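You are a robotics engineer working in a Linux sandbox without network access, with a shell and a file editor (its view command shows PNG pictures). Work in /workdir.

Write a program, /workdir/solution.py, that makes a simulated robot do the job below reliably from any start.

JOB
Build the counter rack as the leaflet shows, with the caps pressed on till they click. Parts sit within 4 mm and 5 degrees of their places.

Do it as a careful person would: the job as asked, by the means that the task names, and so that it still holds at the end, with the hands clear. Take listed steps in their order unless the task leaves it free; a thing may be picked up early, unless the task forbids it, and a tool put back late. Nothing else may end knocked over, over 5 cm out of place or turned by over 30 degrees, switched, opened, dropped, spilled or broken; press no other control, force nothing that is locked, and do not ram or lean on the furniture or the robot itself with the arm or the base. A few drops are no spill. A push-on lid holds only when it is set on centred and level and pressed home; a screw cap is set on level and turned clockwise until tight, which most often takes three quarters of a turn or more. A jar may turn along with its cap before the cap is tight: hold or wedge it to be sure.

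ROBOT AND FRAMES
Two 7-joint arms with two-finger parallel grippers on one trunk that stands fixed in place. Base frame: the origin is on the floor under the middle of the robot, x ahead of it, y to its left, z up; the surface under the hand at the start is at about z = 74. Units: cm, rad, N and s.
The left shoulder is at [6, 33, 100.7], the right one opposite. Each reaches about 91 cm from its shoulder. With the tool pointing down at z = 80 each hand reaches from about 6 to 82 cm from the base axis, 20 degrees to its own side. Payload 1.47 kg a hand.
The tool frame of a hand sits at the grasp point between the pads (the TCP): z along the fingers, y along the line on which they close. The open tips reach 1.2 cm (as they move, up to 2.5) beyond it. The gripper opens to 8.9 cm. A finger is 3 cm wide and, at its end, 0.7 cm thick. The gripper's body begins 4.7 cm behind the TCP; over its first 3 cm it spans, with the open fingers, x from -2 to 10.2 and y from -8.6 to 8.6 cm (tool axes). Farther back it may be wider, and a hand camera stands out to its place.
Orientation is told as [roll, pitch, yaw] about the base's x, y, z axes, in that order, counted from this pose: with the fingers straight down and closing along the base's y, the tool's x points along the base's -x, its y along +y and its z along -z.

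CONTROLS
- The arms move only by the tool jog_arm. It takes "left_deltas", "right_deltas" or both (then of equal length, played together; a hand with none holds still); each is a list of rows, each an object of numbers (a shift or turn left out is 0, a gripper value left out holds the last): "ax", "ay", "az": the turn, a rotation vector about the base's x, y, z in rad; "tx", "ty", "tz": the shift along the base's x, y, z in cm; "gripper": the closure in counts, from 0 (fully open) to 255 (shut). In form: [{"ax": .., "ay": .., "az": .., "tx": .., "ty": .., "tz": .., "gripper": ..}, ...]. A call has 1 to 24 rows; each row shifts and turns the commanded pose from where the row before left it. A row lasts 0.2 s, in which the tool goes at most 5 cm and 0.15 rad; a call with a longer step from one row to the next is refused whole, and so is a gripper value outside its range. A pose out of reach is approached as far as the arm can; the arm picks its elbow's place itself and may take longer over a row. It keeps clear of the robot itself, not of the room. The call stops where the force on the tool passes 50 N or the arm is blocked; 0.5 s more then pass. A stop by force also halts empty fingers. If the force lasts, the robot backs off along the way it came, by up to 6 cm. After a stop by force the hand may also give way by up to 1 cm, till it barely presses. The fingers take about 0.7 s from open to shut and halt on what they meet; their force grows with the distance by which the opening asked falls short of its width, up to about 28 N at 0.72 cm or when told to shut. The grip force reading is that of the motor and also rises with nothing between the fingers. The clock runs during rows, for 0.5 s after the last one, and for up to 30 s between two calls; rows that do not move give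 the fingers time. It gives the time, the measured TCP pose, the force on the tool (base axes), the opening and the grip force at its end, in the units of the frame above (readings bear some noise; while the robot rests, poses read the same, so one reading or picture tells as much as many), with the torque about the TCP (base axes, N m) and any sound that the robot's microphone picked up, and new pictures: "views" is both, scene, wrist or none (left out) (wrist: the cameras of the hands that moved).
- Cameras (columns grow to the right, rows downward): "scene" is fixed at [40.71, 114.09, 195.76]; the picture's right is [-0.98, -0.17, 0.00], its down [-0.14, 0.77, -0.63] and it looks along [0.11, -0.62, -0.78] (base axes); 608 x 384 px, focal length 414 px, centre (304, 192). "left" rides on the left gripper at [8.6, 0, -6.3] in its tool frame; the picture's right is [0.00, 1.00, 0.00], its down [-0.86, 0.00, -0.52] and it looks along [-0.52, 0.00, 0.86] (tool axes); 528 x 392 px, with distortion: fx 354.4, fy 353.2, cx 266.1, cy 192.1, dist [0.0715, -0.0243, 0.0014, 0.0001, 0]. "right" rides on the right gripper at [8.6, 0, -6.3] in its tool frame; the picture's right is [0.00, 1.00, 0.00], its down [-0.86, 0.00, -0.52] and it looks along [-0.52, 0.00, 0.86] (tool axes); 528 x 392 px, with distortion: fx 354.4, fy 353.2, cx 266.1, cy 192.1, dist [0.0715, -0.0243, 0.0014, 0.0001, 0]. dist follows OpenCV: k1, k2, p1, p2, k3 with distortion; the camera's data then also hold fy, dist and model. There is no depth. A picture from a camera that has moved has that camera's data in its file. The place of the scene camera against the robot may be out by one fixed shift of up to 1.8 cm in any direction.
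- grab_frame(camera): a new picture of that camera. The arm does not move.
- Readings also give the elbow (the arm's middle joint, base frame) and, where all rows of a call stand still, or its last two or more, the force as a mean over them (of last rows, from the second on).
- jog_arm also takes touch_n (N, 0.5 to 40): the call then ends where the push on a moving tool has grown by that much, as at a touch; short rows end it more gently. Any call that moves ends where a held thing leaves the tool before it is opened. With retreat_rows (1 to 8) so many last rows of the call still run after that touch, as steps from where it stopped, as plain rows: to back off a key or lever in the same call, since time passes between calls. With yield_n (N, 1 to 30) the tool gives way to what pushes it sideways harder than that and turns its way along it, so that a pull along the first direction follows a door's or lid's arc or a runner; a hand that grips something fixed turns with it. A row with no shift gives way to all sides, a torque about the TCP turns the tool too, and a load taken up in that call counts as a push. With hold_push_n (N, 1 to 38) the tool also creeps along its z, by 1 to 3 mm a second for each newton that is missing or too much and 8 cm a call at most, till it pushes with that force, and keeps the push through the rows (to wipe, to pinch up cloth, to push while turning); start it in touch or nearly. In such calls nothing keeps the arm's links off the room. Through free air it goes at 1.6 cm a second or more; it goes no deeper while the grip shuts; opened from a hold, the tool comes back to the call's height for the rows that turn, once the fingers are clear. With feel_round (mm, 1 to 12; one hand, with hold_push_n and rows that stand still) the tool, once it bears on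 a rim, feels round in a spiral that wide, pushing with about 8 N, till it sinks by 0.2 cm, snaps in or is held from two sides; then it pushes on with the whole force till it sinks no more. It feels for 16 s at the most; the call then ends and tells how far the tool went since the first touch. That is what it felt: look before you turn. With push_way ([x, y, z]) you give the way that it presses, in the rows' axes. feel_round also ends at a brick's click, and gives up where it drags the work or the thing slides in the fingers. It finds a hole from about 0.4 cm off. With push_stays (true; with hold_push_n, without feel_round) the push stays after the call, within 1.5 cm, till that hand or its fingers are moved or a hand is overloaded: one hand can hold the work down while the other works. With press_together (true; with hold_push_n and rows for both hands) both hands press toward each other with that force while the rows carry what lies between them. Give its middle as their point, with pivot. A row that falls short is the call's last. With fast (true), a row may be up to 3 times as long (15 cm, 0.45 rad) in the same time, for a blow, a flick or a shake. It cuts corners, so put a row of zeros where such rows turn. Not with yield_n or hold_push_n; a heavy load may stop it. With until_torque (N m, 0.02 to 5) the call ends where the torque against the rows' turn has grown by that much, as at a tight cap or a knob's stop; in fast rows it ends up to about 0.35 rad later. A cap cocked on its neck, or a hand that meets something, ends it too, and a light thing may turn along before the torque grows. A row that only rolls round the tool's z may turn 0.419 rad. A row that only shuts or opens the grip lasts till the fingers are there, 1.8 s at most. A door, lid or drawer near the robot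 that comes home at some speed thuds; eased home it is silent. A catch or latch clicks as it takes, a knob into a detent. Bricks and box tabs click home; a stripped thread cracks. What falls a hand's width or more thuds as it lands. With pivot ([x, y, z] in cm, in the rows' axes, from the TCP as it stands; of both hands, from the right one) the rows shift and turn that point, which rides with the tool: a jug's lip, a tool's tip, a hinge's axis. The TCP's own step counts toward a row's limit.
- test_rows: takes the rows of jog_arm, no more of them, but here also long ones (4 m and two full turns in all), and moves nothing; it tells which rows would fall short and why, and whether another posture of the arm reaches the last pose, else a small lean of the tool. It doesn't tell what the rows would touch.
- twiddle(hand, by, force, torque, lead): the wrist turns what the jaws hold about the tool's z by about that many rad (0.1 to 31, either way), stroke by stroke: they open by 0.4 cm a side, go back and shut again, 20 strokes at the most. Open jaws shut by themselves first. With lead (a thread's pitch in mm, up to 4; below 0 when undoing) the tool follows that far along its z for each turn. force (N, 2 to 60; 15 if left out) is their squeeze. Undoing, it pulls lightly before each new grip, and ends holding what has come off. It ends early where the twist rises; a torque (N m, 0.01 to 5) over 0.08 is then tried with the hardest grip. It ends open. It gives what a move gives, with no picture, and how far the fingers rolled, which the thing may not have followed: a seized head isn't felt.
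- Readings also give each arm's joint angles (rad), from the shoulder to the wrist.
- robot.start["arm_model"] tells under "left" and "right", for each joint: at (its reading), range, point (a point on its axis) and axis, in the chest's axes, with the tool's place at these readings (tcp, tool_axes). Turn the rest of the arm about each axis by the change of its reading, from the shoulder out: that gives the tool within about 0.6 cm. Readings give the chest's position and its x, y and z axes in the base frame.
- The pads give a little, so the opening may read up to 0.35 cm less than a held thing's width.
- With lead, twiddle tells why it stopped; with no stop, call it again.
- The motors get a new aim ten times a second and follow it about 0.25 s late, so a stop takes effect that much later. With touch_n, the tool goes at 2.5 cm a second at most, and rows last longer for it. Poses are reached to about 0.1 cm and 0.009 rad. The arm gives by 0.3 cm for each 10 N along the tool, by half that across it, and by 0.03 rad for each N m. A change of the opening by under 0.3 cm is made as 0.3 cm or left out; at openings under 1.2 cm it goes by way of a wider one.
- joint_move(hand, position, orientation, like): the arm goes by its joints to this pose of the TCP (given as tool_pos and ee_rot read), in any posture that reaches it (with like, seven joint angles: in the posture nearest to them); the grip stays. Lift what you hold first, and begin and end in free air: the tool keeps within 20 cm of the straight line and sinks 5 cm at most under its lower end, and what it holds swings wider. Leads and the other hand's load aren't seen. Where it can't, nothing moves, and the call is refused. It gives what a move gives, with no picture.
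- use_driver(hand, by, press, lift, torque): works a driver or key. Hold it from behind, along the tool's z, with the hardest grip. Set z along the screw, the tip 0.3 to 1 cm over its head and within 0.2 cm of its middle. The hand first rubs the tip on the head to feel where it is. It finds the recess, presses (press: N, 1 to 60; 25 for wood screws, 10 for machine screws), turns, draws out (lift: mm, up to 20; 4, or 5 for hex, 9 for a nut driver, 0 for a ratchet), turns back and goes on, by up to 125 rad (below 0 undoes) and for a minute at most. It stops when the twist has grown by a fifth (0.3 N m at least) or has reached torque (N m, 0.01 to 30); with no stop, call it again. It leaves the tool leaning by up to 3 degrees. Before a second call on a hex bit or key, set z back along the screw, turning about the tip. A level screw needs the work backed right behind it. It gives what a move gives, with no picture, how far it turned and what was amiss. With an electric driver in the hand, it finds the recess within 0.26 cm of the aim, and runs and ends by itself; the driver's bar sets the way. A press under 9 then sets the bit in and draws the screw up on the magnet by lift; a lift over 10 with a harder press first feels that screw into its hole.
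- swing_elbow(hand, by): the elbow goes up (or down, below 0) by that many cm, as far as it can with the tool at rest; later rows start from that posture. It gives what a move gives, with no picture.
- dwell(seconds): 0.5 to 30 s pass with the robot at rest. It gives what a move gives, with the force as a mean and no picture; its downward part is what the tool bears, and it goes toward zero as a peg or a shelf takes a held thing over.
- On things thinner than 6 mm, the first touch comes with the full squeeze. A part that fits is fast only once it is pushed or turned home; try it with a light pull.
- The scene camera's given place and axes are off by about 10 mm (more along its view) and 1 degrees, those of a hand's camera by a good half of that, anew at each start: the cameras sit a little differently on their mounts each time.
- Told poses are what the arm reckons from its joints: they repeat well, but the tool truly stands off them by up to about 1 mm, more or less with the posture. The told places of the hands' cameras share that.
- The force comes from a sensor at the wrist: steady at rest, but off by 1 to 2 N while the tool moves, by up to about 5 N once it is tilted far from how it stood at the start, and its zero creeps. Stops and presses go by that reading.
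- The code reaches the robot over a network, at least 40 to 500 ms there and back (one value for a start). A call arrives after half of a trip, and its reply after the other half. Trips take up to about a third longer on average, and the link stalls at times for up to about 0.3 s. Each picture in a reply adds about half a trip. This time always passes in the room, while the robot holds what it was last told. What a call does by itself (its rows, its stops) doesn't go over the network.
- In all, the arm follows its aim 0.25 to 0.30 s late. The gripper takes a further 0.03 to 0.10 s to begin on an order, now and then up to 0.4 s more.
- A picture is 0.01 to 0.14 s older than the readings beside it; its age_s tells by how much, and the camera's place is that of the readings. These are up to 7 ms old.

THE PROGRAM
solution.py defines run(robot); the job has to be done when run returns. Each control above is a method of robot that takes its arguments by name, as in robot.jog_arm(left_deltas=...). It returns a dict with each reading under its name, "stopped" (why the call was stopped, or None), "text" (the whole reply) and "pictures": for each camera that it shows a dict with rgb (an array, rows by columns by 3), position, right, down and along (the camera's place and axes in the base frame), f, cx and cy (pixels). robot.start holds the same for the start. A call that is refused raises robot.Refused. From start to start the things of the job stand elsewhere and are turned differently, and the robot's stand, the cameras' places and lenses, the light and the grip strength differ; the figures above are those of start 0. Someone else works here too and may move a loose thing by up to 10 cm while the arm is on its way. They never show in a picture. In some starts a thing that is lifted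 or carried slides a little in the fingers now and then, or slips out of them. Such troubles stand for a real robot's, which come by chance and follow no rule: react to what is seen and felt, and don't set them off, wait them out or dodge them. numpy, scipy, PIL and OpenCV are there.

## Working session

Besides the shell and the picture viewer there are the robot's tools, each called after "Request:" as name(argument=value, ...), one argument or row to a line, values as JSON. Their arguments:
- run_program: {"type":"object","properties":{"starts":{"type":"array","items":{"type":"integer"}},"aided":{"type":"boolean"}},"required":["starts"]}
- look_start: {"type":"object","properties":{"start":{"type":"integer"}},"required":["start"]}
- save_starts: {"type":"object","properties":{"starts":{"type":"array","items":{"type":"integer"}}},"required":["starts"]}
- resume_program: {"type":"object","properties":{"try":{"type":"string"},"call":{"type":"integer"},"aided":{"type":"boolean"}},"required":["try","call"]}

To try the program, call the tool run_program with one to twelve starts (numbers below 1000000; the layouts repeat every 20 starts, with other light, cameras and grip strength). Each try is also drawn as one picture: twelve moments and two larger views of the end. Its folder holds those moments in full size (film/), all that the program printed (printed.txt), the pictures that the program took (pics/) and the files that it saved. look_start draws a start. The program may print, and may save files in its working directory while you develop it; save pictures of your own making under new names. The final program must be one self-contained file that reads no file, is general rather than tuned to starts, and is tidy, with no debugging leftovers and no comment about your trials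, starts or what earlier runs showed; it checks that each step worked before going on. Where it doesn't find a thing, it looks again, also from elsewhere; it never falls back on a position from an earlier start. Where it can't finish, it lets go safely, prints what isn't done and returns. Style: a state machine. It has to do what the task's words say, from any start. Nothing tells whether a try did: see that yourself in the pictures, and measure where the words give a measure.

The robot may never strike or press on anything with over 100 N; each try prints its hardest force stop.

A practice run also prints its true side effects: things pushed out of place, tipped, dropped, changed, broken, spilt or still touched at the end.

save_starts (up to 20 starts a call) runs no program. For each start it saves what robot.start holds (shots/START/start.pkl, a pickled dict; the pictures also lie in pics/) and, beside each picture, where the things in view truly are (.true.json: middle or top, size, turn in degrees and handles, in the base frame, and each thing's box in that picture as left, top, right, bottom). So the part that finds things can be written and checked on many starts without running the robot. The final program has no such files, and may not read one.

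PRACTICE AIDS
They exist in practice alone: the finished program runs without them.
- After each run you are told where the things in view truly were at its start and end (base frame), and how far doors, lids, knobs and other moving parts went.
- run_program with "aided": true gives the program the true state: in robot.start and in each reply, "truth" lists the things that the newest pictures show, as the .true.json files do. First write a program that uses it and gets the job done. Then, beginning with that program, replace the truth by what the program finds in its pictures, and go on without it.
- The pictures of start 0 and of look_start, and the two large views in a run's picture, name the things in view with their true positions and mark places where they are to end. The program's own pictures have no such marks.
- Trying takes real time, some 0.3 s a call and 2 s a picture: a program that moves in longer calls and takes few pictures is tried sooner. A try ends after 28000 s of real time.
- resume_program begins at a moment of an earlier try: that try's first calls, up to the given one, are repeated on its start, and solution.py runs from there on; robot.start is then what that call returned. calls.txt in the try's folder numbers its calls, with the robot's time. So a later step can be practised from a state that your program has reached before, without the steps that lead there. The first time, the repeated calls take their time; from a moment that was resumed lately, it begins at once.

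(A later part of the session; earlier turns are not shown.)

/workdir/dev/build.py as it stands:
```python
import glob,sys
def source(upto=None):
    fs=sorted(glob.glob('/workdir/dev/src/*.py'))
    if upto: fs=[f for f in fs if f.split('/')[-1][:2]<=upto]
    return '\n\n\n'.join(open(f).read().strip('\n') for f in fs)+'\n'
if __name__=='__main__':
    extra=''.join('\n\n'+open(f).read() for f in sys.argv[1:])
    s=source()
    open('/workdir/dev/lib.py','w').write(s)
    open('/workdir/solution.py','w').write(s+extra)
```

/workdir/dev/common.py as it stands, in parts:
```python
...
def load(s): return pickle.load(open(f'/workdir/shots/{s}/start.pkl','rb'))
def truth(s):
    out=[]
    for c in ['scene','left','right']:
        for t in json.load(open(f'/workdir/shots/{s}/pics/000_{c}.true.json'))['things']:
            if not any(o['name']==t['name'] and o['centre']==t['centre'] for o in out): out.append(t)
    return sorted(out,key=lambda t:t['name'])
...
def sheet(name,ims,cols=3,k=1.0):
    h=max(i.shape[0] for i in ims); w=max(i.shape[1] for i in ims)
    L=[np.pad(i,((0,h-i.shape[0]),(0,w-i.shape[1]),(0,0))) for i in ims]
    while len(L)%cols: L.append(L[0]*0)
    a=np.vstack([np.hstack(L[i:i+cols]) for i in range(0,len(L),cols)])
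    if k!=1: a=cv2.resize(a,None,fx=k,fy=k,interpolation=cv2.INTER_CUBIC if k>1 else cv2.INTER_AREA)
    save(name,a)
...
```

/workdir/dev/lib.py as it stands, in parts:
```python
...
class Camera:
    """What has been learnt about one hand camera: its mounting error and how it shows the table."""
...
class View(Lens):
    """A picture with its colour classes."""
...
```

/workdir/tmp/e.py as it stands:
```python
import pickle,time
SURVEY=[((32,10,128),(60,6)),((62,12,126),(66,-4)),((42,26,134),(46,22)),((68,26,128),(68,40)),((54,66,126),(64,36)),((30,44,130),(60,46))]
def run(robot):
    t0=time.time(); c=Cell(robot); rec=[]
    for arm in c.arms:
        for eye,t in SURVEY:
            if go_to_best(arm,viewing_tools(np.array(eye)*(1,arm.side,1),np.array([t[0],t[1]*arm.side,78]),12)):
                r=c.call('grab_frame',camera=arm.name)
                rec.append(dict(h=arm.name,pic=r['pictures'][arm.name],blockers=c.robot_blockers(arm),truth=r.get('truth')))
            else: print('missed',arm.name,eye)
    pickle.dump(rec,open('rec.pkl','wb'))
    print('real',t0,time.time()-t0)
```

```bash
cd /workdir
cat >> dev/common.py <<'E'
def survey(s):
    import glob
    return pickle.load(open(sorted(glob.glob(f'/workdir/runs/00[678]_start{s}/rec.pkl'))[-1],'rb'))
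def survey_views(s):
    import lib as L
    cams={'left':L.Camera(),'right':L.Camera()}
    return [L.View(r['pic'],cams[r['h']],r['blockers']) for r in survey(s)]
E
python3 - <<'E'
import sys; sys.path.insert(0,'dev')
from common import *
sheet('a',[r['pic']['rgb'] for r in survey(14)],3)
print([t for t in truth(14)+truth(1)+truth(2)+truth(0)+truth(15)+truth(17)+truth(5) if t['tilt']>3 and 'upright' in t['name']])
E
```

```text
[{'name': 'rack upright', 'centre': [63.3, 35.0, 77.1], 'size': [3.4, 2.0, 21.5], 'yaw': 89.0, 'tilt': 91, 'foot_top_z': [75.1, 79.1], 'box': [183, 169, 197, 183]}, {'name': 'rack upright', 'centre': [73.5, 29.2, 77.8], 'size': [3.4, 2.0, 21.5], 'yaw': -178.0, 'tilt': 90, 'foot_top_z': [76.8, 78.8], 'box': [283, 128, 305, 157]}, {'name': 'rack upright', 'centre': [58.0, 35.4, 77.8], 'size': [3.4, 2.0, 21.5], 'yaw': 164.0, 'tilt': 90, 'foot_top_z': [76.8, 78.8], 'box': [286, 116, 297, 146]}, {'name': 'rack upright', 'centre': [63.7, 67.8, 75.7], 'size': [3.4, 2.0, 21.5], 'yaw': 78.0, 'tilt': 90, 'foot_top_z': [74.0, 77.4], 'box': [249, 274, 258, 344]}, {'name': 'rack upright', 'centre': [78.2, 27.1, 75.0], 'size': [3.4, 2.0, 21.5], 'yaw': 4.0, 'tilt': 90, 'foot_top_z': [74.0, 76.0], 'box': [312, 128, 339, 160]}, {'name': 'rack upright', 'centre': [55.8, 55.4, 75.7], 'size': [3.4, 2.0, 21.5], 'yaw': 92.0, 'tilt': 90, 'foot_top_z': [74.0, 77.4], 'box': [247, 106, 267, 130]}, {'name': 'rack upright', 'centre': [61.2, 54.0, 75.0], 'size': [3.4, 2.0, 21.5], 'yaw': 2.0, 'tilt': 90, 'foot_top_z': [74.0, 76.0], 'box': [150, 259, 231, 345]}, {'name': 'rack upright', 'centre': [59.6, 63.1, 75.7], 'size': [3.4, 2.0, 21.5], 'yaw': 90.0, 'tilt': 90, 'foot_top_z': [74.0, 77.4], 'box': [146, 277, 236, 347]}]
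```

View /workdir/tmp/a.png

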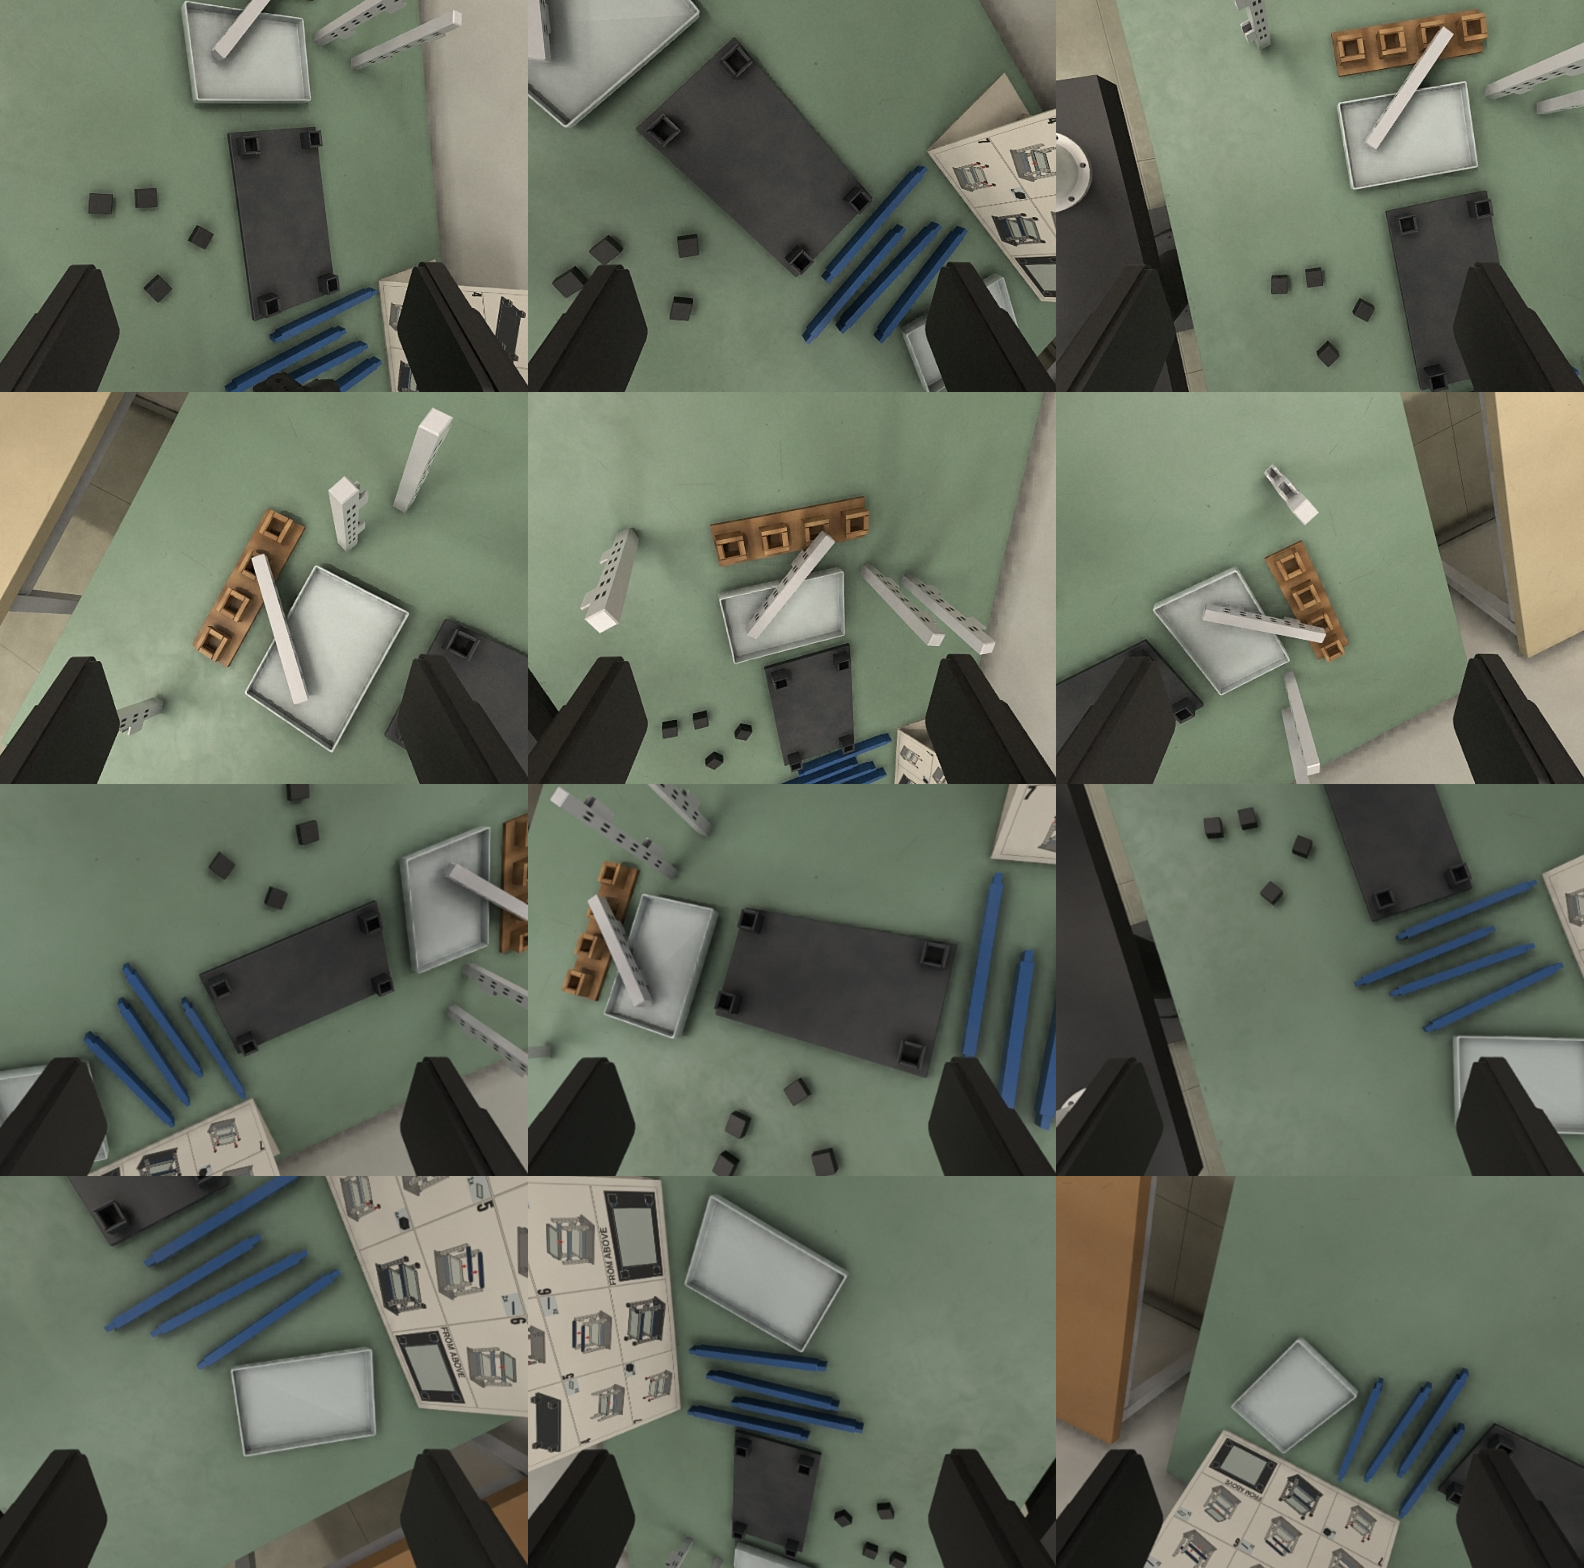

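```bash
cd /workdir; sed -i 's/    for arm in c.arms:/    for arm in c.arms:\n        arm.set_opening(1.5)/' tmp/e.py; python3 dev/build.py tmp/e.py
```

```text
(no output)
```

Request:
run_program(
  starts=[3,4,5,8,9,10,13,15,16,17,18,19],
  aided=true,
)

```text
start 3: the program ran to its end; ended at 37 s after 27 calls; force stops 0; side effects: none; picture: runs/007_start3/film.png
truly, at the start (base frame, cm): rack upright middle [56.3, 15.0, 84.7], turned 145.0 degrees; rack beam middle [70.5, -21.2, 75.1], turned 2.0 degrees; rack upright middle [80.7, 50.5, 84.7], turned 31.0 degrees; rack beam middle [69.0, -25.6, 75.1], turned 3.0 degrees; rack upright middle [41.2, 38.0, 84.7], turned -152.0 degrees; rack beam middle [64.7, -30.6, 75.1], turned 2.0 degrees; rack upright middle [56.8, 31.3, 84.7], turned 40.0 degrees; rack beam middle [70.8, -35.8, 75.1], turned -1.0 degrees; rack deck middle [76.4, 26.6, 75.4], turned 6.0 degrees; rack deck middle [65.7, -49.7, 75.4], turned -156.0 degrees; upright cap middle [87.3, 2.3, 74.9], turned -120.0 degrees; upright cap middle [56.3, -0.1, 74.9], turned 175.0 degrees; upright cap middle [55.3, -7.2, 74.9], turned -9.0 degrees; upright cap middle [51.2, -1.7, 74.9], turned -1.0 degrees; rack plinth middle [71.0, 0.0, 75.9], turned -90.0 degrees
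truly, at the end (base frame, cm): rack upright middle [56.3, 15.0, 84.7], turned 145.0 degrees; rack beam middle [70.5, -21.2, 75.1], turned 2.0 degrees; rack upright middle [80.7, 50.5, 84.7], turned 31.0 degrees; rack beam middle [69.0, -25.6, 75.1], turned 3.0 degrees; rack upright middle [41.2, 38.0, 84.7], turned -152.0 degrees; rack beam middle [64.7, -30.6, 75.1], turned 2.0 degrees; rack upright middle [56.8, 31.3, 84.7], turned 40.0 degrees; rack beam middle [70.8, -35.8, 75.1], turned -1.0 degrees; rack deck middle [76.4, 26.6, 75.4], turned 6.0 degrees; rack deck middle [65.7, -49.7, 75.4], turned -156.0 degrees; upright cap middle [87.3, 2.3, 74.9], turned -120.0 degrees; upright cap middle [56.3, -0.1, 74.9], turned 175.0 degrees; upright cap middle [55.3, -7.2, 74.9], turned -9.0 degrees; upright cap middle [51.2, -1.7, 74.9], turned -1.0 degrees
real 1798073087.671781 73.59996056556702

start 4: the program ran to its end; ended at 43 s after 28 calls; force stops 0; side effects: none; picture: runs/007_start4/film.png
truly, at the start (base frame, cm): rack upright middle [84.7, 40.2, 84.7], turned 102.0 degrees; rack beam middle [58.1, -30.4, 75.1], turned -1.0 degrees; rack upright middle [36.7, 13.2, 84.7], turned -73.0 degrees; rack beam middle [63.6, -36.3, 75.1], turned -1.0 degrees; rack upright middle [52.2, 40.9, 84.7], turned -82.0 degrees; rack beam middle [63.3, -40.2, 75.1], turned 2.0 degrees; rack upright middle [44.5, 25.8, 84.7], turned -139.0 degrees; rack beam middle [59.7, -44.5, 75.1], turned -1.0 degrees; rack deck middle [74.5, 16.0, 75.4], turned 2.0 degrees; rack deck middle [51.9, -56.3, 75.4], turned 178.0 degrees; upright cap middle [46.2, 7.5, 74.9], turned 121.0 degrees; upright cap middle [84.8, -16.9, 74.9], turned 170.0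 degrees; upright cap middle [52.4, 1.1, 74.9], turned -80.0 degrees; upright cap middle [50.5, -12.0, 74.9], turned -171.0 degrees; rack plinth middle [66.0, -10.0, 75.9], turned -90.0 degrees
truly, at the end (base frame, cm): rack upright middle [84.7, 40.2, 84.7], turned 102.0 degrees; rack beam middle [58.1, -30.4, 75.1], turned -1.0 degrees; rack upright middle [36.7, 13.2, 84.7], turned -73.0 degrees; rack beam middle [63.6, -36.3, 75.1], turned -1.0 degrees; rack upright middle [52.2, 40.9, 84.7], turned -82.0 degrees; rack beam middle [63.3, -40.2, 75.1], turned 2.0 degrees; rack upright middle [44.5, 25.8, 84.7], turned -139.0 degrees; rack beam middle [59.7, -44.5, 75.1], turned -1.0 degrees; rack deck middle [74.5, 16.0, 75.4], turned 2.0 degrees; rack deck middle [51.9, -56.3, 75.4], turned 178.0 degrees; upright cap middle [46.2, 7.5, 74.9], turned 121.0 degrees; upright cap middle [84.8, -16.9, 74.9], turned 170.0 degrees; upright cap middle [52.4, 1.1, 74.9], turned -80.0 degrees; upright cap middle [50.5, -12.0, 74.9], turned -171.0 degrees
real 1798073142.3602064 90.55765700340271

start 5: the program ran to its end; ended at 39 s after 27 calls; force stops 0; side effects: none; picture: runs/007_start5/film.png
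truly, at the start (base frame, cm): rack upright middle [45.5, 48.8, 84.7], turned 130.0 degrees; rack beam middle [64.5, -20.2, 75.1], turned 1.0 degrees; rack upright middle [88.9, 31.3, 84.7], turned -83.0 degrees; rack beam middle [64.3, -24.9, 75.1], turned -7.0 degrees; rack upright middle [92.5, 47.5, 84.7], turned 81.0 degrees; rack beam middle [57.0, -30.3, 75.1], turned 1.0 degrees; rack upright middle [59.6, 63.1, 75.7], turned 90.0 degrees; rack beam middle [54.9, -36.0, 75.1], turned -175.0 degrees; rack deck middle [68.2, 26.5, 75.4], turned -1.0 degrees; rack deck middle [63.8, -52.3, 75.4], turned 123.0 degrees; upright cap middle [46.1, -16.6, 74.9], turned -40.0 degrees; upright cap middle [50.7, 33.7, 74.9], turned -39.0 degrees; upright cap middle [53.5, 23.7, 74.9], turned -173.0 degrees; upright cap middle [42.6, 2.3, 74.9], turned -87.0 degrees
truly, at the end (base frame, cm): rack upright middle [45.5, 48.8, 84.7], turned 130.0 degrees; rack beam middle [64.5, -20.2, 75.1], turned 1.0 degrees; rack upright middle [88.9, 31.3, 84.7], turned -83.0 degrees; rack beam middle [64.3, -24.9, 75.1], turned -7.0 degrees; rack upright middle [92.5, 47.5, 84.7], turned 81.0 degrees; rack beam middle [57.0, -30.3, 75.1], turned 1.0 degrees; rack upright middle [59.6, 63.1, 75.7], turned 90.0 degrees; rack beam middle [54.9, -36.0, 75.1], turned -175.0 degrees; rack deck middle [68.2, 26.5, 75.4], turned -1.0 degrees; rack deck middle [63.8, -52.3, 75.4], turned 123.0 degrees; upright cap middle [46.1, -16.6, 74.9], turned -40.0 degrees; upright cap middle [50.7, 33.7, 74.9], turned -39.0 degrees; upright cap middle [53.5, 23.7, 74.9], turned -173.0 degrees; upright cap middle [42.6, 2.3, 74.9], turned -87.0 degrees
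real 1798073086.6063058 74.43853235244751

start 8: the program ran to its end; ended at 40 s after 28 calls; force stops 0; side effects: none; picture: runs/007_start8/film.png
truly, at the start (base frame, cm): rack upright middle [72.5, 46.5, 84.7], turned 129.0 degrees; rack beam middle [62.6, -26.2, 75.1], turned 0.0 degrees; rack upright middle [61.9, 41.6, 85.5], turned 73.0 degrees; rack beam middle [59.1, -30.4, 75.1], turned 0.0 degrees; rack upright middle [81.8, 13.7, 84.7], turned 151.0 degrees; rack beam middle [50.3, -44.4, 75.1], turned -178.0 degrees; rack upright middle [75.4, 36.7, 84.7], turned 162.0 degrees; rack beam middle [60.4, -39.0, 75.1], turned -1.0 degrees; rack deck middle [59.5, 23.9, 75.4], turned 2.0 degrees; rack deck middle [68.4, -60.1, 75.4], turned 21.0 degrees; upright cap middle [39.4, -10.8, 74.9], turned -74.0 degrees; upright cap middle [86.1, -0.9, 74.9], turned 63.0 degrees; upright cap middle [48.3, -15.4, 74.9], turned -37.0 degrees; upright cap middle [39.6, -20.5, 74.9], turned -104.0 degrees; upright holder middle [54.4, 41.5, 75.5], turned -110.0 degrees; rack plinth middle [66.0, -5.0, 75.9], turned -90.0 degrees
truly, at the end (base frame, cm): rack upright middle [72.5, 46.5, 84.7], turned 129.0 degrees; rack beam middle [62.6, -26.2, 75.1], turned 0.0 degrees; rack upright middle [61.9, 41.6, 85.5], turned 73.0 degrees; rack beam middle [59.1, -30.4, 75.1], turned 0.0 degrees; rack upright middle [81.8, 13.7, 84.7], turned 151.0 degrees; rack beam middle [50.3, -44.4, 75.1], turned -178.0 degrees; rack upright middle [75.4, 36.7, 84.7], turned 162.0 degrees; rack beam middle [60.4, -39.0, 75.1], turned -1.0 degrees; rack deck middle [59.5, 23.9, 75.4], turned 2.0 degrees; rack deck middle [68.4, -60.1, 75.4],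 turned 21.0 degrees; upright cap middle [39.4, -10.8, 74.9], turned -74.0 degrees; upright cap middle [86.1, -0.9, 74.9], turned 63.0 degrees; upright cap middle [48.3, -15.4, 74.9], turned -37.0 degrees; upright cap middle [39.6, -20.5, 74.9], turned -104.0 degrees
real 1798073200.5916684 69.81436061859131

start 9: the program ran to its end; ended at 42 s after 27 calls; force stops 0; side effects: none; picture: runs/007_start9/film.png
truly, at the start (base frame, cm): rack upright middle [90.6, 49.9, 84.7], turned 93.0 degrees; rack beam middle [61.7, -9.6, 75.1], turned -1.0 degrees; rack upright middle [42.3, 58.9, 84.7], turned 124.0 degrees; rack beam middle [63.1, -14.9, 75.1], turned -1.0 degrees; rack upright middle [61.4, 64.5, 84.7], turned -10.0 degrees; rack beam middle [64.0, -19.5, 75.1], turned 0.0 degrees; rack upright middle [58.9, 35.5, 84.7], turned 106.0 degrees; rack beam middle [62.0, -23.5, 75.1], turned -2.0 degrees; rack deck middle [79.8, 38.4, 75.4], turned 6.0 degrees; rack deck middle [61.7, -40.2, 75.4], turned 52.0 degrees; upright cap middle [52.6, 13.3, 74.9], turned 173.0 degrees; upright cap middle [52.5, 1.4, 74.9], turned -122.0 degrees; upright cap middle [44.8, 25.3, 74.9], turned 52.0 degrees; upright cap middle [43.0, -13.4, 74.9], turned 122.0 degrees; rack plinth middle [66.0, 10.0, 75.9], turned -90.0 degrees
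truly, at the end (base frame, cm): rack upright middle [90.6, 49.9, 84.7], turned 93.0 degrees; rack beam middle [61.7, -9.6, 75.1], turned -1.0 degrees; rack upright middle [42.3, 58.9, 84.7], turned 124.0 degrees; rack beam middle [63.1, -14.9, 75.1], turned -1.0 degrees; rack upright middle [61.4, 64.5, 84.7], turned -10.0 degrees; rack beam middle [64.0, -19.5, 75.1], turned 0.0 degrees; rack upright middle [58.9, 35.5, 84.7], turned 106.0 degrees; rack beam middle [62.0, -23.5, 75.1], turned -2.0 degrees; rack deck middle [79.8, 38.4, 75.4], turned 6.0 degrees; rack deck middle [61.7, -40.2, 75.4], turned 52.0 degrees; upright cap middle [52.6, 13.3, 74.9], turned 173.0 degrees; upright cap middle [52.5, 1.4, 74.9], turned -122.0 degrees; upright cap middle [44.8, 25.3, 74.9], turned 52.0 degrees; upright cap middle [43.0, -13.4, 74.9], turned 122.0 degrees
real 1798073086.7916648 82.5136308670044

start 10: the program ran to its end; ended at 39 s after 27 calls; force stops 0; side effects: none; picture: runs/007_start10/film.png
truly, at the start (base frame, cm): rack upright middle [59.1, 51.9, 84.7], turned -71.0 degrees; rack beam middle [61.4, -20.3, 75.1], turned 8.0 degrees; rack upright middle [69.8, 50.8, 84.7], turned 131.0 degrees; rack beam middle [64.0, -25.0, 75.1], turned 0.0 degrees; rack upright middle [85.2, 36.8, 84.7], turned -41.0 degrees; rack beam middle [52.1, -29.3, 75.1], turned -175.0 degrees; rack upright middle [65.1, 27.5, 84.7], turned -89.0 degrees; rack beam middle [59.4, -35.4, 75.1], turned 6.0 degrees; rack deck middle [89.6, 23.7, 75.4], turned -12.0 degrees; rack deck middle [60.8, -50.4, 75.4], turned -157.0 degrees; upright cap middle [40.5, -7.5, 74.9], turned 138.0 degrees; upright cap middle [57.4, 26.9, 74.9], turned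 -5.0 degrees; upright cap middle [48.6, 0.4, 74.9], turned 28.0 degrees; upright cap middle [41.2, 10.8, 74.9], turned -26.0 degrees; rack plinth middle [66.0, 0.0, 75.9], turned -90.0 degrees; upright holder middle [65.5, 43.0, 75.5], turned -90.0 degrees
truly, at the end (base frame, cm): rack upright middle [59.1, 51.9, 84.7], turned -71.0 degrees; rack beam middle [61.4, -20.3, 75.1], turned 8.0 degrees; rack upright middle [69.8, 50.8, 84.7], turned 131.0 degrees; rack beam middle [64.0, -25.0, 75.1], turned 0.0 degrees; rack upright middle [85.2, 36.8, 84.7], turned -41.0 degrees; rack beam middle [52.1, -29.3, 75.1], turned -175.0 degrees; rack upright middle [65.1, 27.5, 84.7], turned -89.0 degrees; rack beam middle [59.4, -35.4, 75.1], turned 6.0 degrees; rack deck middle [89.6, 23.7, 75.4], turned -12.0 degrees; rack deck middle [60.8, -50.4, 75.4], turned -157.0 degrees; upright cap middle [40.5, -7.5, 74.9], turned 138.0 degrees; upright cap middle [57.4, 26.9, 74.9], turned -5.0 degrees
real 1798073140.3562582 82.44761514663696

start 13: the program ran to its end; ended at 41 s after 26 calls; force stops 0; side effects: none; picture: runs/007_start13/film.png
truly, at the start (base frame, cm): rack upright middle [50.2, 40.7, 84.7], turned -125.0 degrees; rack beam middle [42.0, -32.1, 75.1], turned -80.0 degrees; rack upright middle [86.6, 26.8, 84.7], turned 178.0 degrees; rack beam middle [64.0, -35.0, 75.1], turned 0.0 degrees; rack upright middle [32.3, 2.1, 84.7], turned -145.0 degrees; rack beam middle [63.8, -39.6, 75.1], turned -5.0 degrees; rack upright middle [68.5, 44.7, 84.7], turned 19.0 degrees; rack beam middle [62.7, -45.8, 75.1], turned -6.0 degrees; rack deck middle [69.0, 19.2, 75.4], turned 9.0 degrees; rack deck middle [51.0,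 -59.0, 75.4], turned 176.0 degrees; upright cap middle [62.3, -30.8, 74.9], turned 96.0 degrees; upright cap middle [48.6, 10.3, 74.9], turned 143.0 degrees; upright cap middle [39.4, 11.5, 74.9], turned -81.0 degrees; upright cap middle [42.3, 0.9, 74.9], turned 88.0 degrees; upright holder middle [65.5, 33.0, 75.5], turned -90.0 degrees
truly, at the end (base frame, cm): rack upright middle [50.2, 40.7, 84.7], turned -125.0 degrees; rack beam middle [42.0, -32.1, 75.1], turned -80.0 degrees; rack upright middle [86.6, 26.8, 84.7], turned 178.0 degrees; rack beam middle [64.0, -35.0, 75.1], turned 0.0 degrees; rack upright middle [32.3, 2.1, 84.7], turned -145.0 degrees; rack beam middle [63.8, -39.6, 75.1], turned -5.0 degrees; rack upright middle [68.5, 44.7, 84.7], turned 19.0 degrees; rack beam middle [62.7, -45.8, 75.1], turned -6.0 degrees; rack deck middle [69.0, 19.2, 75.4], turned 9.0 degrees; rack deck middle [51.0, -59.0, 75.4], turned 176.0 degrees; upright cap middle [62.3, -30.8, 74.9], turned 96.0 degrees; upright cap middle [48.6, 10.3, 74.9], turned 143.0 degrees; upright cap middle [39.4, 11.5, 74.9], turned -81.0 degrees; upright cap middle [42.3, 0.9, 74.9], turned 88.0 degrees
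real 1798073206.0610301 69.76488018035889

start 15: the program ran to its end; ended at 34 s after 27 calls; force stops 0; side effects: none; picture: runs/007_start15/film.png
truly, at the start (base frame, cm): rack upright middle [38.2, 12.4, 84.7], turned 66.0 degrees; rack beam middle [54.8, -20.2, 75.1], turned -170.0 degrees; rack upright middle [78.2, 27.1, 75.0], turned 4.0 degrees; rack beam middle [64.0, -25.0, 75.1], turned 0.0 degrees; rack upright middle [55.8, 55.4, 75.7], turned 92.0 degrees; rack beam middle [57.5, -29.2, 75.1], turned -173.0 degrees; rack upright middle [70.5, 51.4, 84.7], turned -80.0 degrees; rack beam middle [56.8, -34.8, 75.1], turned 0.0 degrees; rack deck middle [64.0, 25.1, 75.4], turned 2.0 degrees; rack deck middle [66.6, -52.1, 75.4], turned -171.0 degrees; upright cap middle [48.8, -5.8, 74.9], turned -157.0 degrees; upright cap middle [38.0, -10.6, 74.9], turned 177.0 degrees; upright cap middle [42.6, 0.1, 74.9], turned 111.0 degrees; upright cap middle [48.8, 8.1, 74.9], turned 55.0 degrees; rack plinth middle [66.0, 0.0, 75.9], turned -90.0 degrees
truly, at the end (base frame, cm): rack upright middle [38.2, 12.4, 84.7], turned 66.0 degrees; rack beam middle [54.8, -20.2, 75.1], turned -170.0 degrees; rack upright middle [78.2, 27.1, 75.0], turned 4.0 degrees; rack beam middle [64.0, -25.0, 75.1], turned 0.0 degrees; rack upright middle [55.8, 55.4, 75.7], turned 92.0 degrees; rack beam middle [57.5, -29.2, 75.1], turned -173.0 degrees; rack upright middle [70.5, 51.4, 84.7], turned -80.0 degrees; rack beam middle [56.8, -34.8, 75.1], turned 0.0 degrees; rack deck middle [64.0, 25.1, 75.4], turned 2.0 degrees; rack deck middle [66.6, -52.1, 75.4], turned -171.0 degrees; upright cap middle [48.8, -5.8, 74.9], turned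 -157.0 degrees; upright cap middle [38.0, -10.6, 74.9], turned 177.0 degrees; upright cap middle [42.6, 0.1, 74.9], turned 111.0 degrees; upright cap middle [48.8, 8.1, 74.9], turned 55.0 degrees
real 1798073203.486302 65.08228802680969

start 16: the program ran to its end; ended at 47 s after 26 calls; force stops 0; side effects: none; picture: runs/007_start16/film.png
truly, at the start (base frame, cm): rack upright middle [86.8, 52.4, 84.7], turned 17.0 degrees; rack beam middle [65.4, -19.9, 75.1], turned 1.0 degrees; rack upright middle [68.7, 50.3, 84.7], turned 159.0 degrees; rack beam middle [70.6, -26.8, 75.1], turned 168.0 degrees; rack upright middle [33.2, 15.2, 84.7], turned -45.0 degrees; rack beam middle [39.2, -27.8, 75.1], turned 119.0 degrees; rack upright middle [58.0, 50.3, 84.7], turned -158.0 degrees; rack beam middle [65.7, -34.4, 75.1], turned -1.0 degrees; rack deck middle [64.9, 27.3, 75.4], turned 9.0 degrees; rack deck middle [66.7, -49.6, 75.4], turned 81.0 degrees; upright cap middle [82.8, -1.8, 74.9], turned 134.0 degrees; upright cap middle [49.3, 24.8, 74.9], turned -9.0 degrees; upright cap middle [49.1, -0.8, 74.9], turned 104.0 degrees; upright cap middle [47.2, 11.1, 74.9], turned 70.0 degrees; rack plinth middle [66.0, 0.0, 75.9], turned -90.0 degrees; upright holder middle [65.5, 43.0, 75.5], turned -90.0 degrees
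truly, at the end (base frame, cm): rack upright middle [86.8, 52.4, 84.7], turned 17.0 degrees; rack beam middle [65.4, -19.9, 75.1], turned 1.0 degrees; rack upright middle [68.7, 50.3, 84.7], turned 159.0 degrees; rack beam middle [70.6, -26.8, 75.1], turned 168.0 degrees; rack upright middle [33.2, 15.2, 84.7], turned -45.0 degrees; rack beam middle [39.2, -27.8, 75.1], turned 119.0 degrees; rack upright middle [58.0, 50.3, 84.7], turned -158.0 degrees; rack beam middle [65.7, -34.4, 75.1], turned -1.0 degrees; rack deck middle [64.9, 27.3, 75.4], turned 9.0 degrees; rack deck middle [66.7, -49.6, 75.4], turned 81.0 degrees; upright cap middle [82.8, -1.8, 74.9], turned 134.0 degrees; upright cap middle [49.3, 24.8, 74.9], turned -9.0 degrees; upright cap middle [49.1, -0.8, 74.9], turned 104.0 degrees; upright cap middle [47.2, 11.1, 74.9], turned 70.0 degrees
real 1798073203.3946908 74.55481052398682

start 17: the program ran to its end; ended at 40 s after 28 calls; force stops 0; side effects: none; picture: runs/007_start17/film.png
truly, at the start (base frame, cm): rack upright middle [73.5, 46.2, 84.7], turned 44.0 degrees; rack beam middle [72.0, -24.5, 75.1], turned -2.0 degrees; rack upright middle [46.1, 33.2, 84.7], turned -158.0 degrees; rack beam middle [69.4, -31.5, 75.1], turned -1.0 degrees; rack upright middle [61.2, 54.0, 75.0], turned 2.0 degrees; rack beam middle [64.1, -36.0, 75.1], turned 0.0 degrees; rack upright middle [85.6, 32.9, 84.7], turned 17.0 degrees; rack beam middle [69.4, -41.4, 75.1], turned -9.0 degrees; rack deck middle [71.1, 20.5, 75.4], turned 2.0 degrees; rack deck middle [62.3, -54.6, 75.4], turned -1.0 degrees; upright cap middle [85.3, -9.9, 74.9], turned -178.0 degrees; upright cap middle [58.3, -15.8, 74.9], turned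 28.0 degrees; upright cap middle [39.6, 10.3, 74.9], turned 33.0 degrees; upright cap middle [51.1, -26.6, 74.9], turned 12.0 degrees; rack plinth middle [71.0, -5.0, 75.9], turned -90.0 degrees
truly, at the end (base frame, cm): rack upright middle [73.5, 46.2, 84.7], turned 44.0 degrees; rack beam middle [72.0, -24.5, 75.1], turned -2.0 degrees; rack upright middle [46.1, 33.2, 84.7], turned -158.0 degrees; rack beam middle [69.4, -31.5, 75.1], turned -1.0 degrees; rack upright middle [61.2, 54.0, 75.0], turned 2.0 degrees; rack beam middle [64.1, -36.0, 75.1], turned 0.0 degrees; rack upright middle [85.6, 32.9, 84.7], turned 17.0 degrees; rack beam middle [69.4, -41.4, 75.1], turned -9.0 degrees; rack deck middle [71.1, 20.5, 75.4], turned 2.0 degrees; rack deck middle [62.3, -54.6, 75.4], turned -1.0 degrees; upright cap middle [85.3, -9.9, 74.9], turned -178.0 degrees; upright cap middle [58.3, -15.8, 74.9], turned 28.0 degrees; upright cap middle [39.6, 10.3, 74.9], turned 33.0 degrees; upright cap middle [51.1, -26.6, 74.9], turned 12.0 degrees
real 1798073141.7358773 86.09483623504639

start 18: the program ran to its end; ended at 43 s after 28 calls; force stops 0; side effects: none; picture: runs/007_start18/film.png
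truly, at the start (base frame, cm): rack upright middle [34.6, 40.0, 84.7], turned -49.0 degrees; rack beam middle [48.4, -17.9, 75.1], turned -91.0 degrees; rack upright middle [90.7, 38.0, 84.7], turned -8.0 degrees; rack beam middle [63.6, -25.8, 75.1], turned 3.0 degrees; rack upright middle [54.5, 52.7, 84.7], turned 73.0 degrees; rack beam middle [82.0, -5.6, 75.1], turned 73.0 degrees; rack upright middle [71.9, 53.3, 84.7], turned 179.0 degrees; rack beam middle [65.1, -31.3, 75.1], turned -2.0 degrees; rack deck middle [65.1, 28.8, 75.4], turned -178.0 degrees; rack deck middle [54.9, -52.0, 75.4], turned 67.0 degrees; upright cap middle [50.2, 2.1, 74.9], turned 134.0 degrees; upright cap middle [79.2, 16.0, 74.9], turned 117.0 degrees; upright cap middle [68.2, -21.2, 74.9], turned 22.0 degrees; upright cap middle [53.1, -11.0, 74.9], turned -128.0 degrees
truly, at the end (base frame, cm): rack upright middle [34.6, 40.0, 84.7], turned -49.0 degrees; rack beam middle [48.4, -17.9, 75.1], turned -91.0 degrees; rack upright middle [90.7, 38.0, 84.7], turned -8.0 degrees; rack beam middle [63.6, -25.8, 75.1], turned 3.0 degrees; rack upright middle [54.5, 52.7, 84.7], turned 73.0 degrees; rack beam middle [82.0, -5.6, 75.1], turned 73.0 degrees; rack upright middle [71.9, 53.3, 84.7], turned 179.0 degrees; rack beam middle [65.1, -31.3, 75.1], turned -2.0 degrees; rack deck middle [65.1, 28.8, 75.4], turned -178.0 degrees; rack deck middle [54.9, -52.0, 75.4], turned 67.0 degrees; upright cap middle [50.2, 2.1, 74.9], turned 134.0 degrees; upright cap middle [79.2, 16.0, 74.9], turned 117.0 degrees; upright cap middle [68.2, -21.2, 74.9], turned 22.0 degrees; upright cap middle [53.1, -11.0, 74.9], turned -128.0 degrees
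real 1798073141.7825086 89.868497133255

start 19: the program ran to its end; ended at 46 s after 28 calls; force stops 0; side effects: none; picture: runs/007_start19/film.png
truly, at the start (base frame, cm): rack upright middle [70.6, 46.4, 85.5], turned 95.0 degrees; rack beam middle [82.9, -5.3, 75.1], turned -105.0 degrees; rack upright middle [57.2, 46.3, 85.5], turned 40.0 degrees; rack beam middle [44.4, -3.6, 75.1], turned -86.0 degrees; rack upright middle [43.7, 41.4, 84.7], turned -157.0 degrees; rack beam middle [70.6, -24.2, 75.1], turned 175.0 degrees; rack upright middle [82.6, 52.2, 84.7], turned 106.0 degrees; rack beam middle [66.0, -31.8, 75.1], turned 5.0 degrees; rack deck middle [69.2, 30.9, 75.4], turned 177.0 degrees; rack deck middle [73.2, -48.2, 75.4], turned 47.0 degrees; upright cap middle [50.5, 20.3, 74.9], turned -82.0 degrees; upright cap middle [80.1, 17.4, 74.9], turned -80.0 degrees; upright cap middle [37.3, -21.9, 74.9], turned -172.0 degrees; upright cap middle [52.3, 2.0, 74.9], turned 148.0 degrees; rack plinth middle [66.0, 5.0, 75.9], turned -90.0 degrees
truly, at the end (base frame, cm): rack upright middle [70.6, 46.4, 85.5], turned 95.0 degrees; rack beam middle [82.9, -5.3, 75.1], turned -105.0 degrees; rack upright middle [57.2, 46.3, 85.5], turned 40.0 degrees; rack upright middle [43.7, 41.4, 84.7], turned -157.0 degrees; rack beam middle [70.6, -24.2, 75.1], turned 175.0 degrees; rack upright middle [82.6, 52.2, 84.7], turned 106.0 degrees; rack beam middle [66.0, -31.8, 75.1], turned 5.0 degrees; rack deck middle [69.2, 30.9, 75.4], turned 177.0 degrees; rack deck middle [73.2, -48.2, 75.4], turned 47.0 degrees; upright cap middle [50.5, 20.3, 74.9], turned -82.0 degrees; upright cap middle [80.1, 17.4, 74.9],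 turned -80.0 degrees
real 1798073086.7175472 82.29655313491821
```

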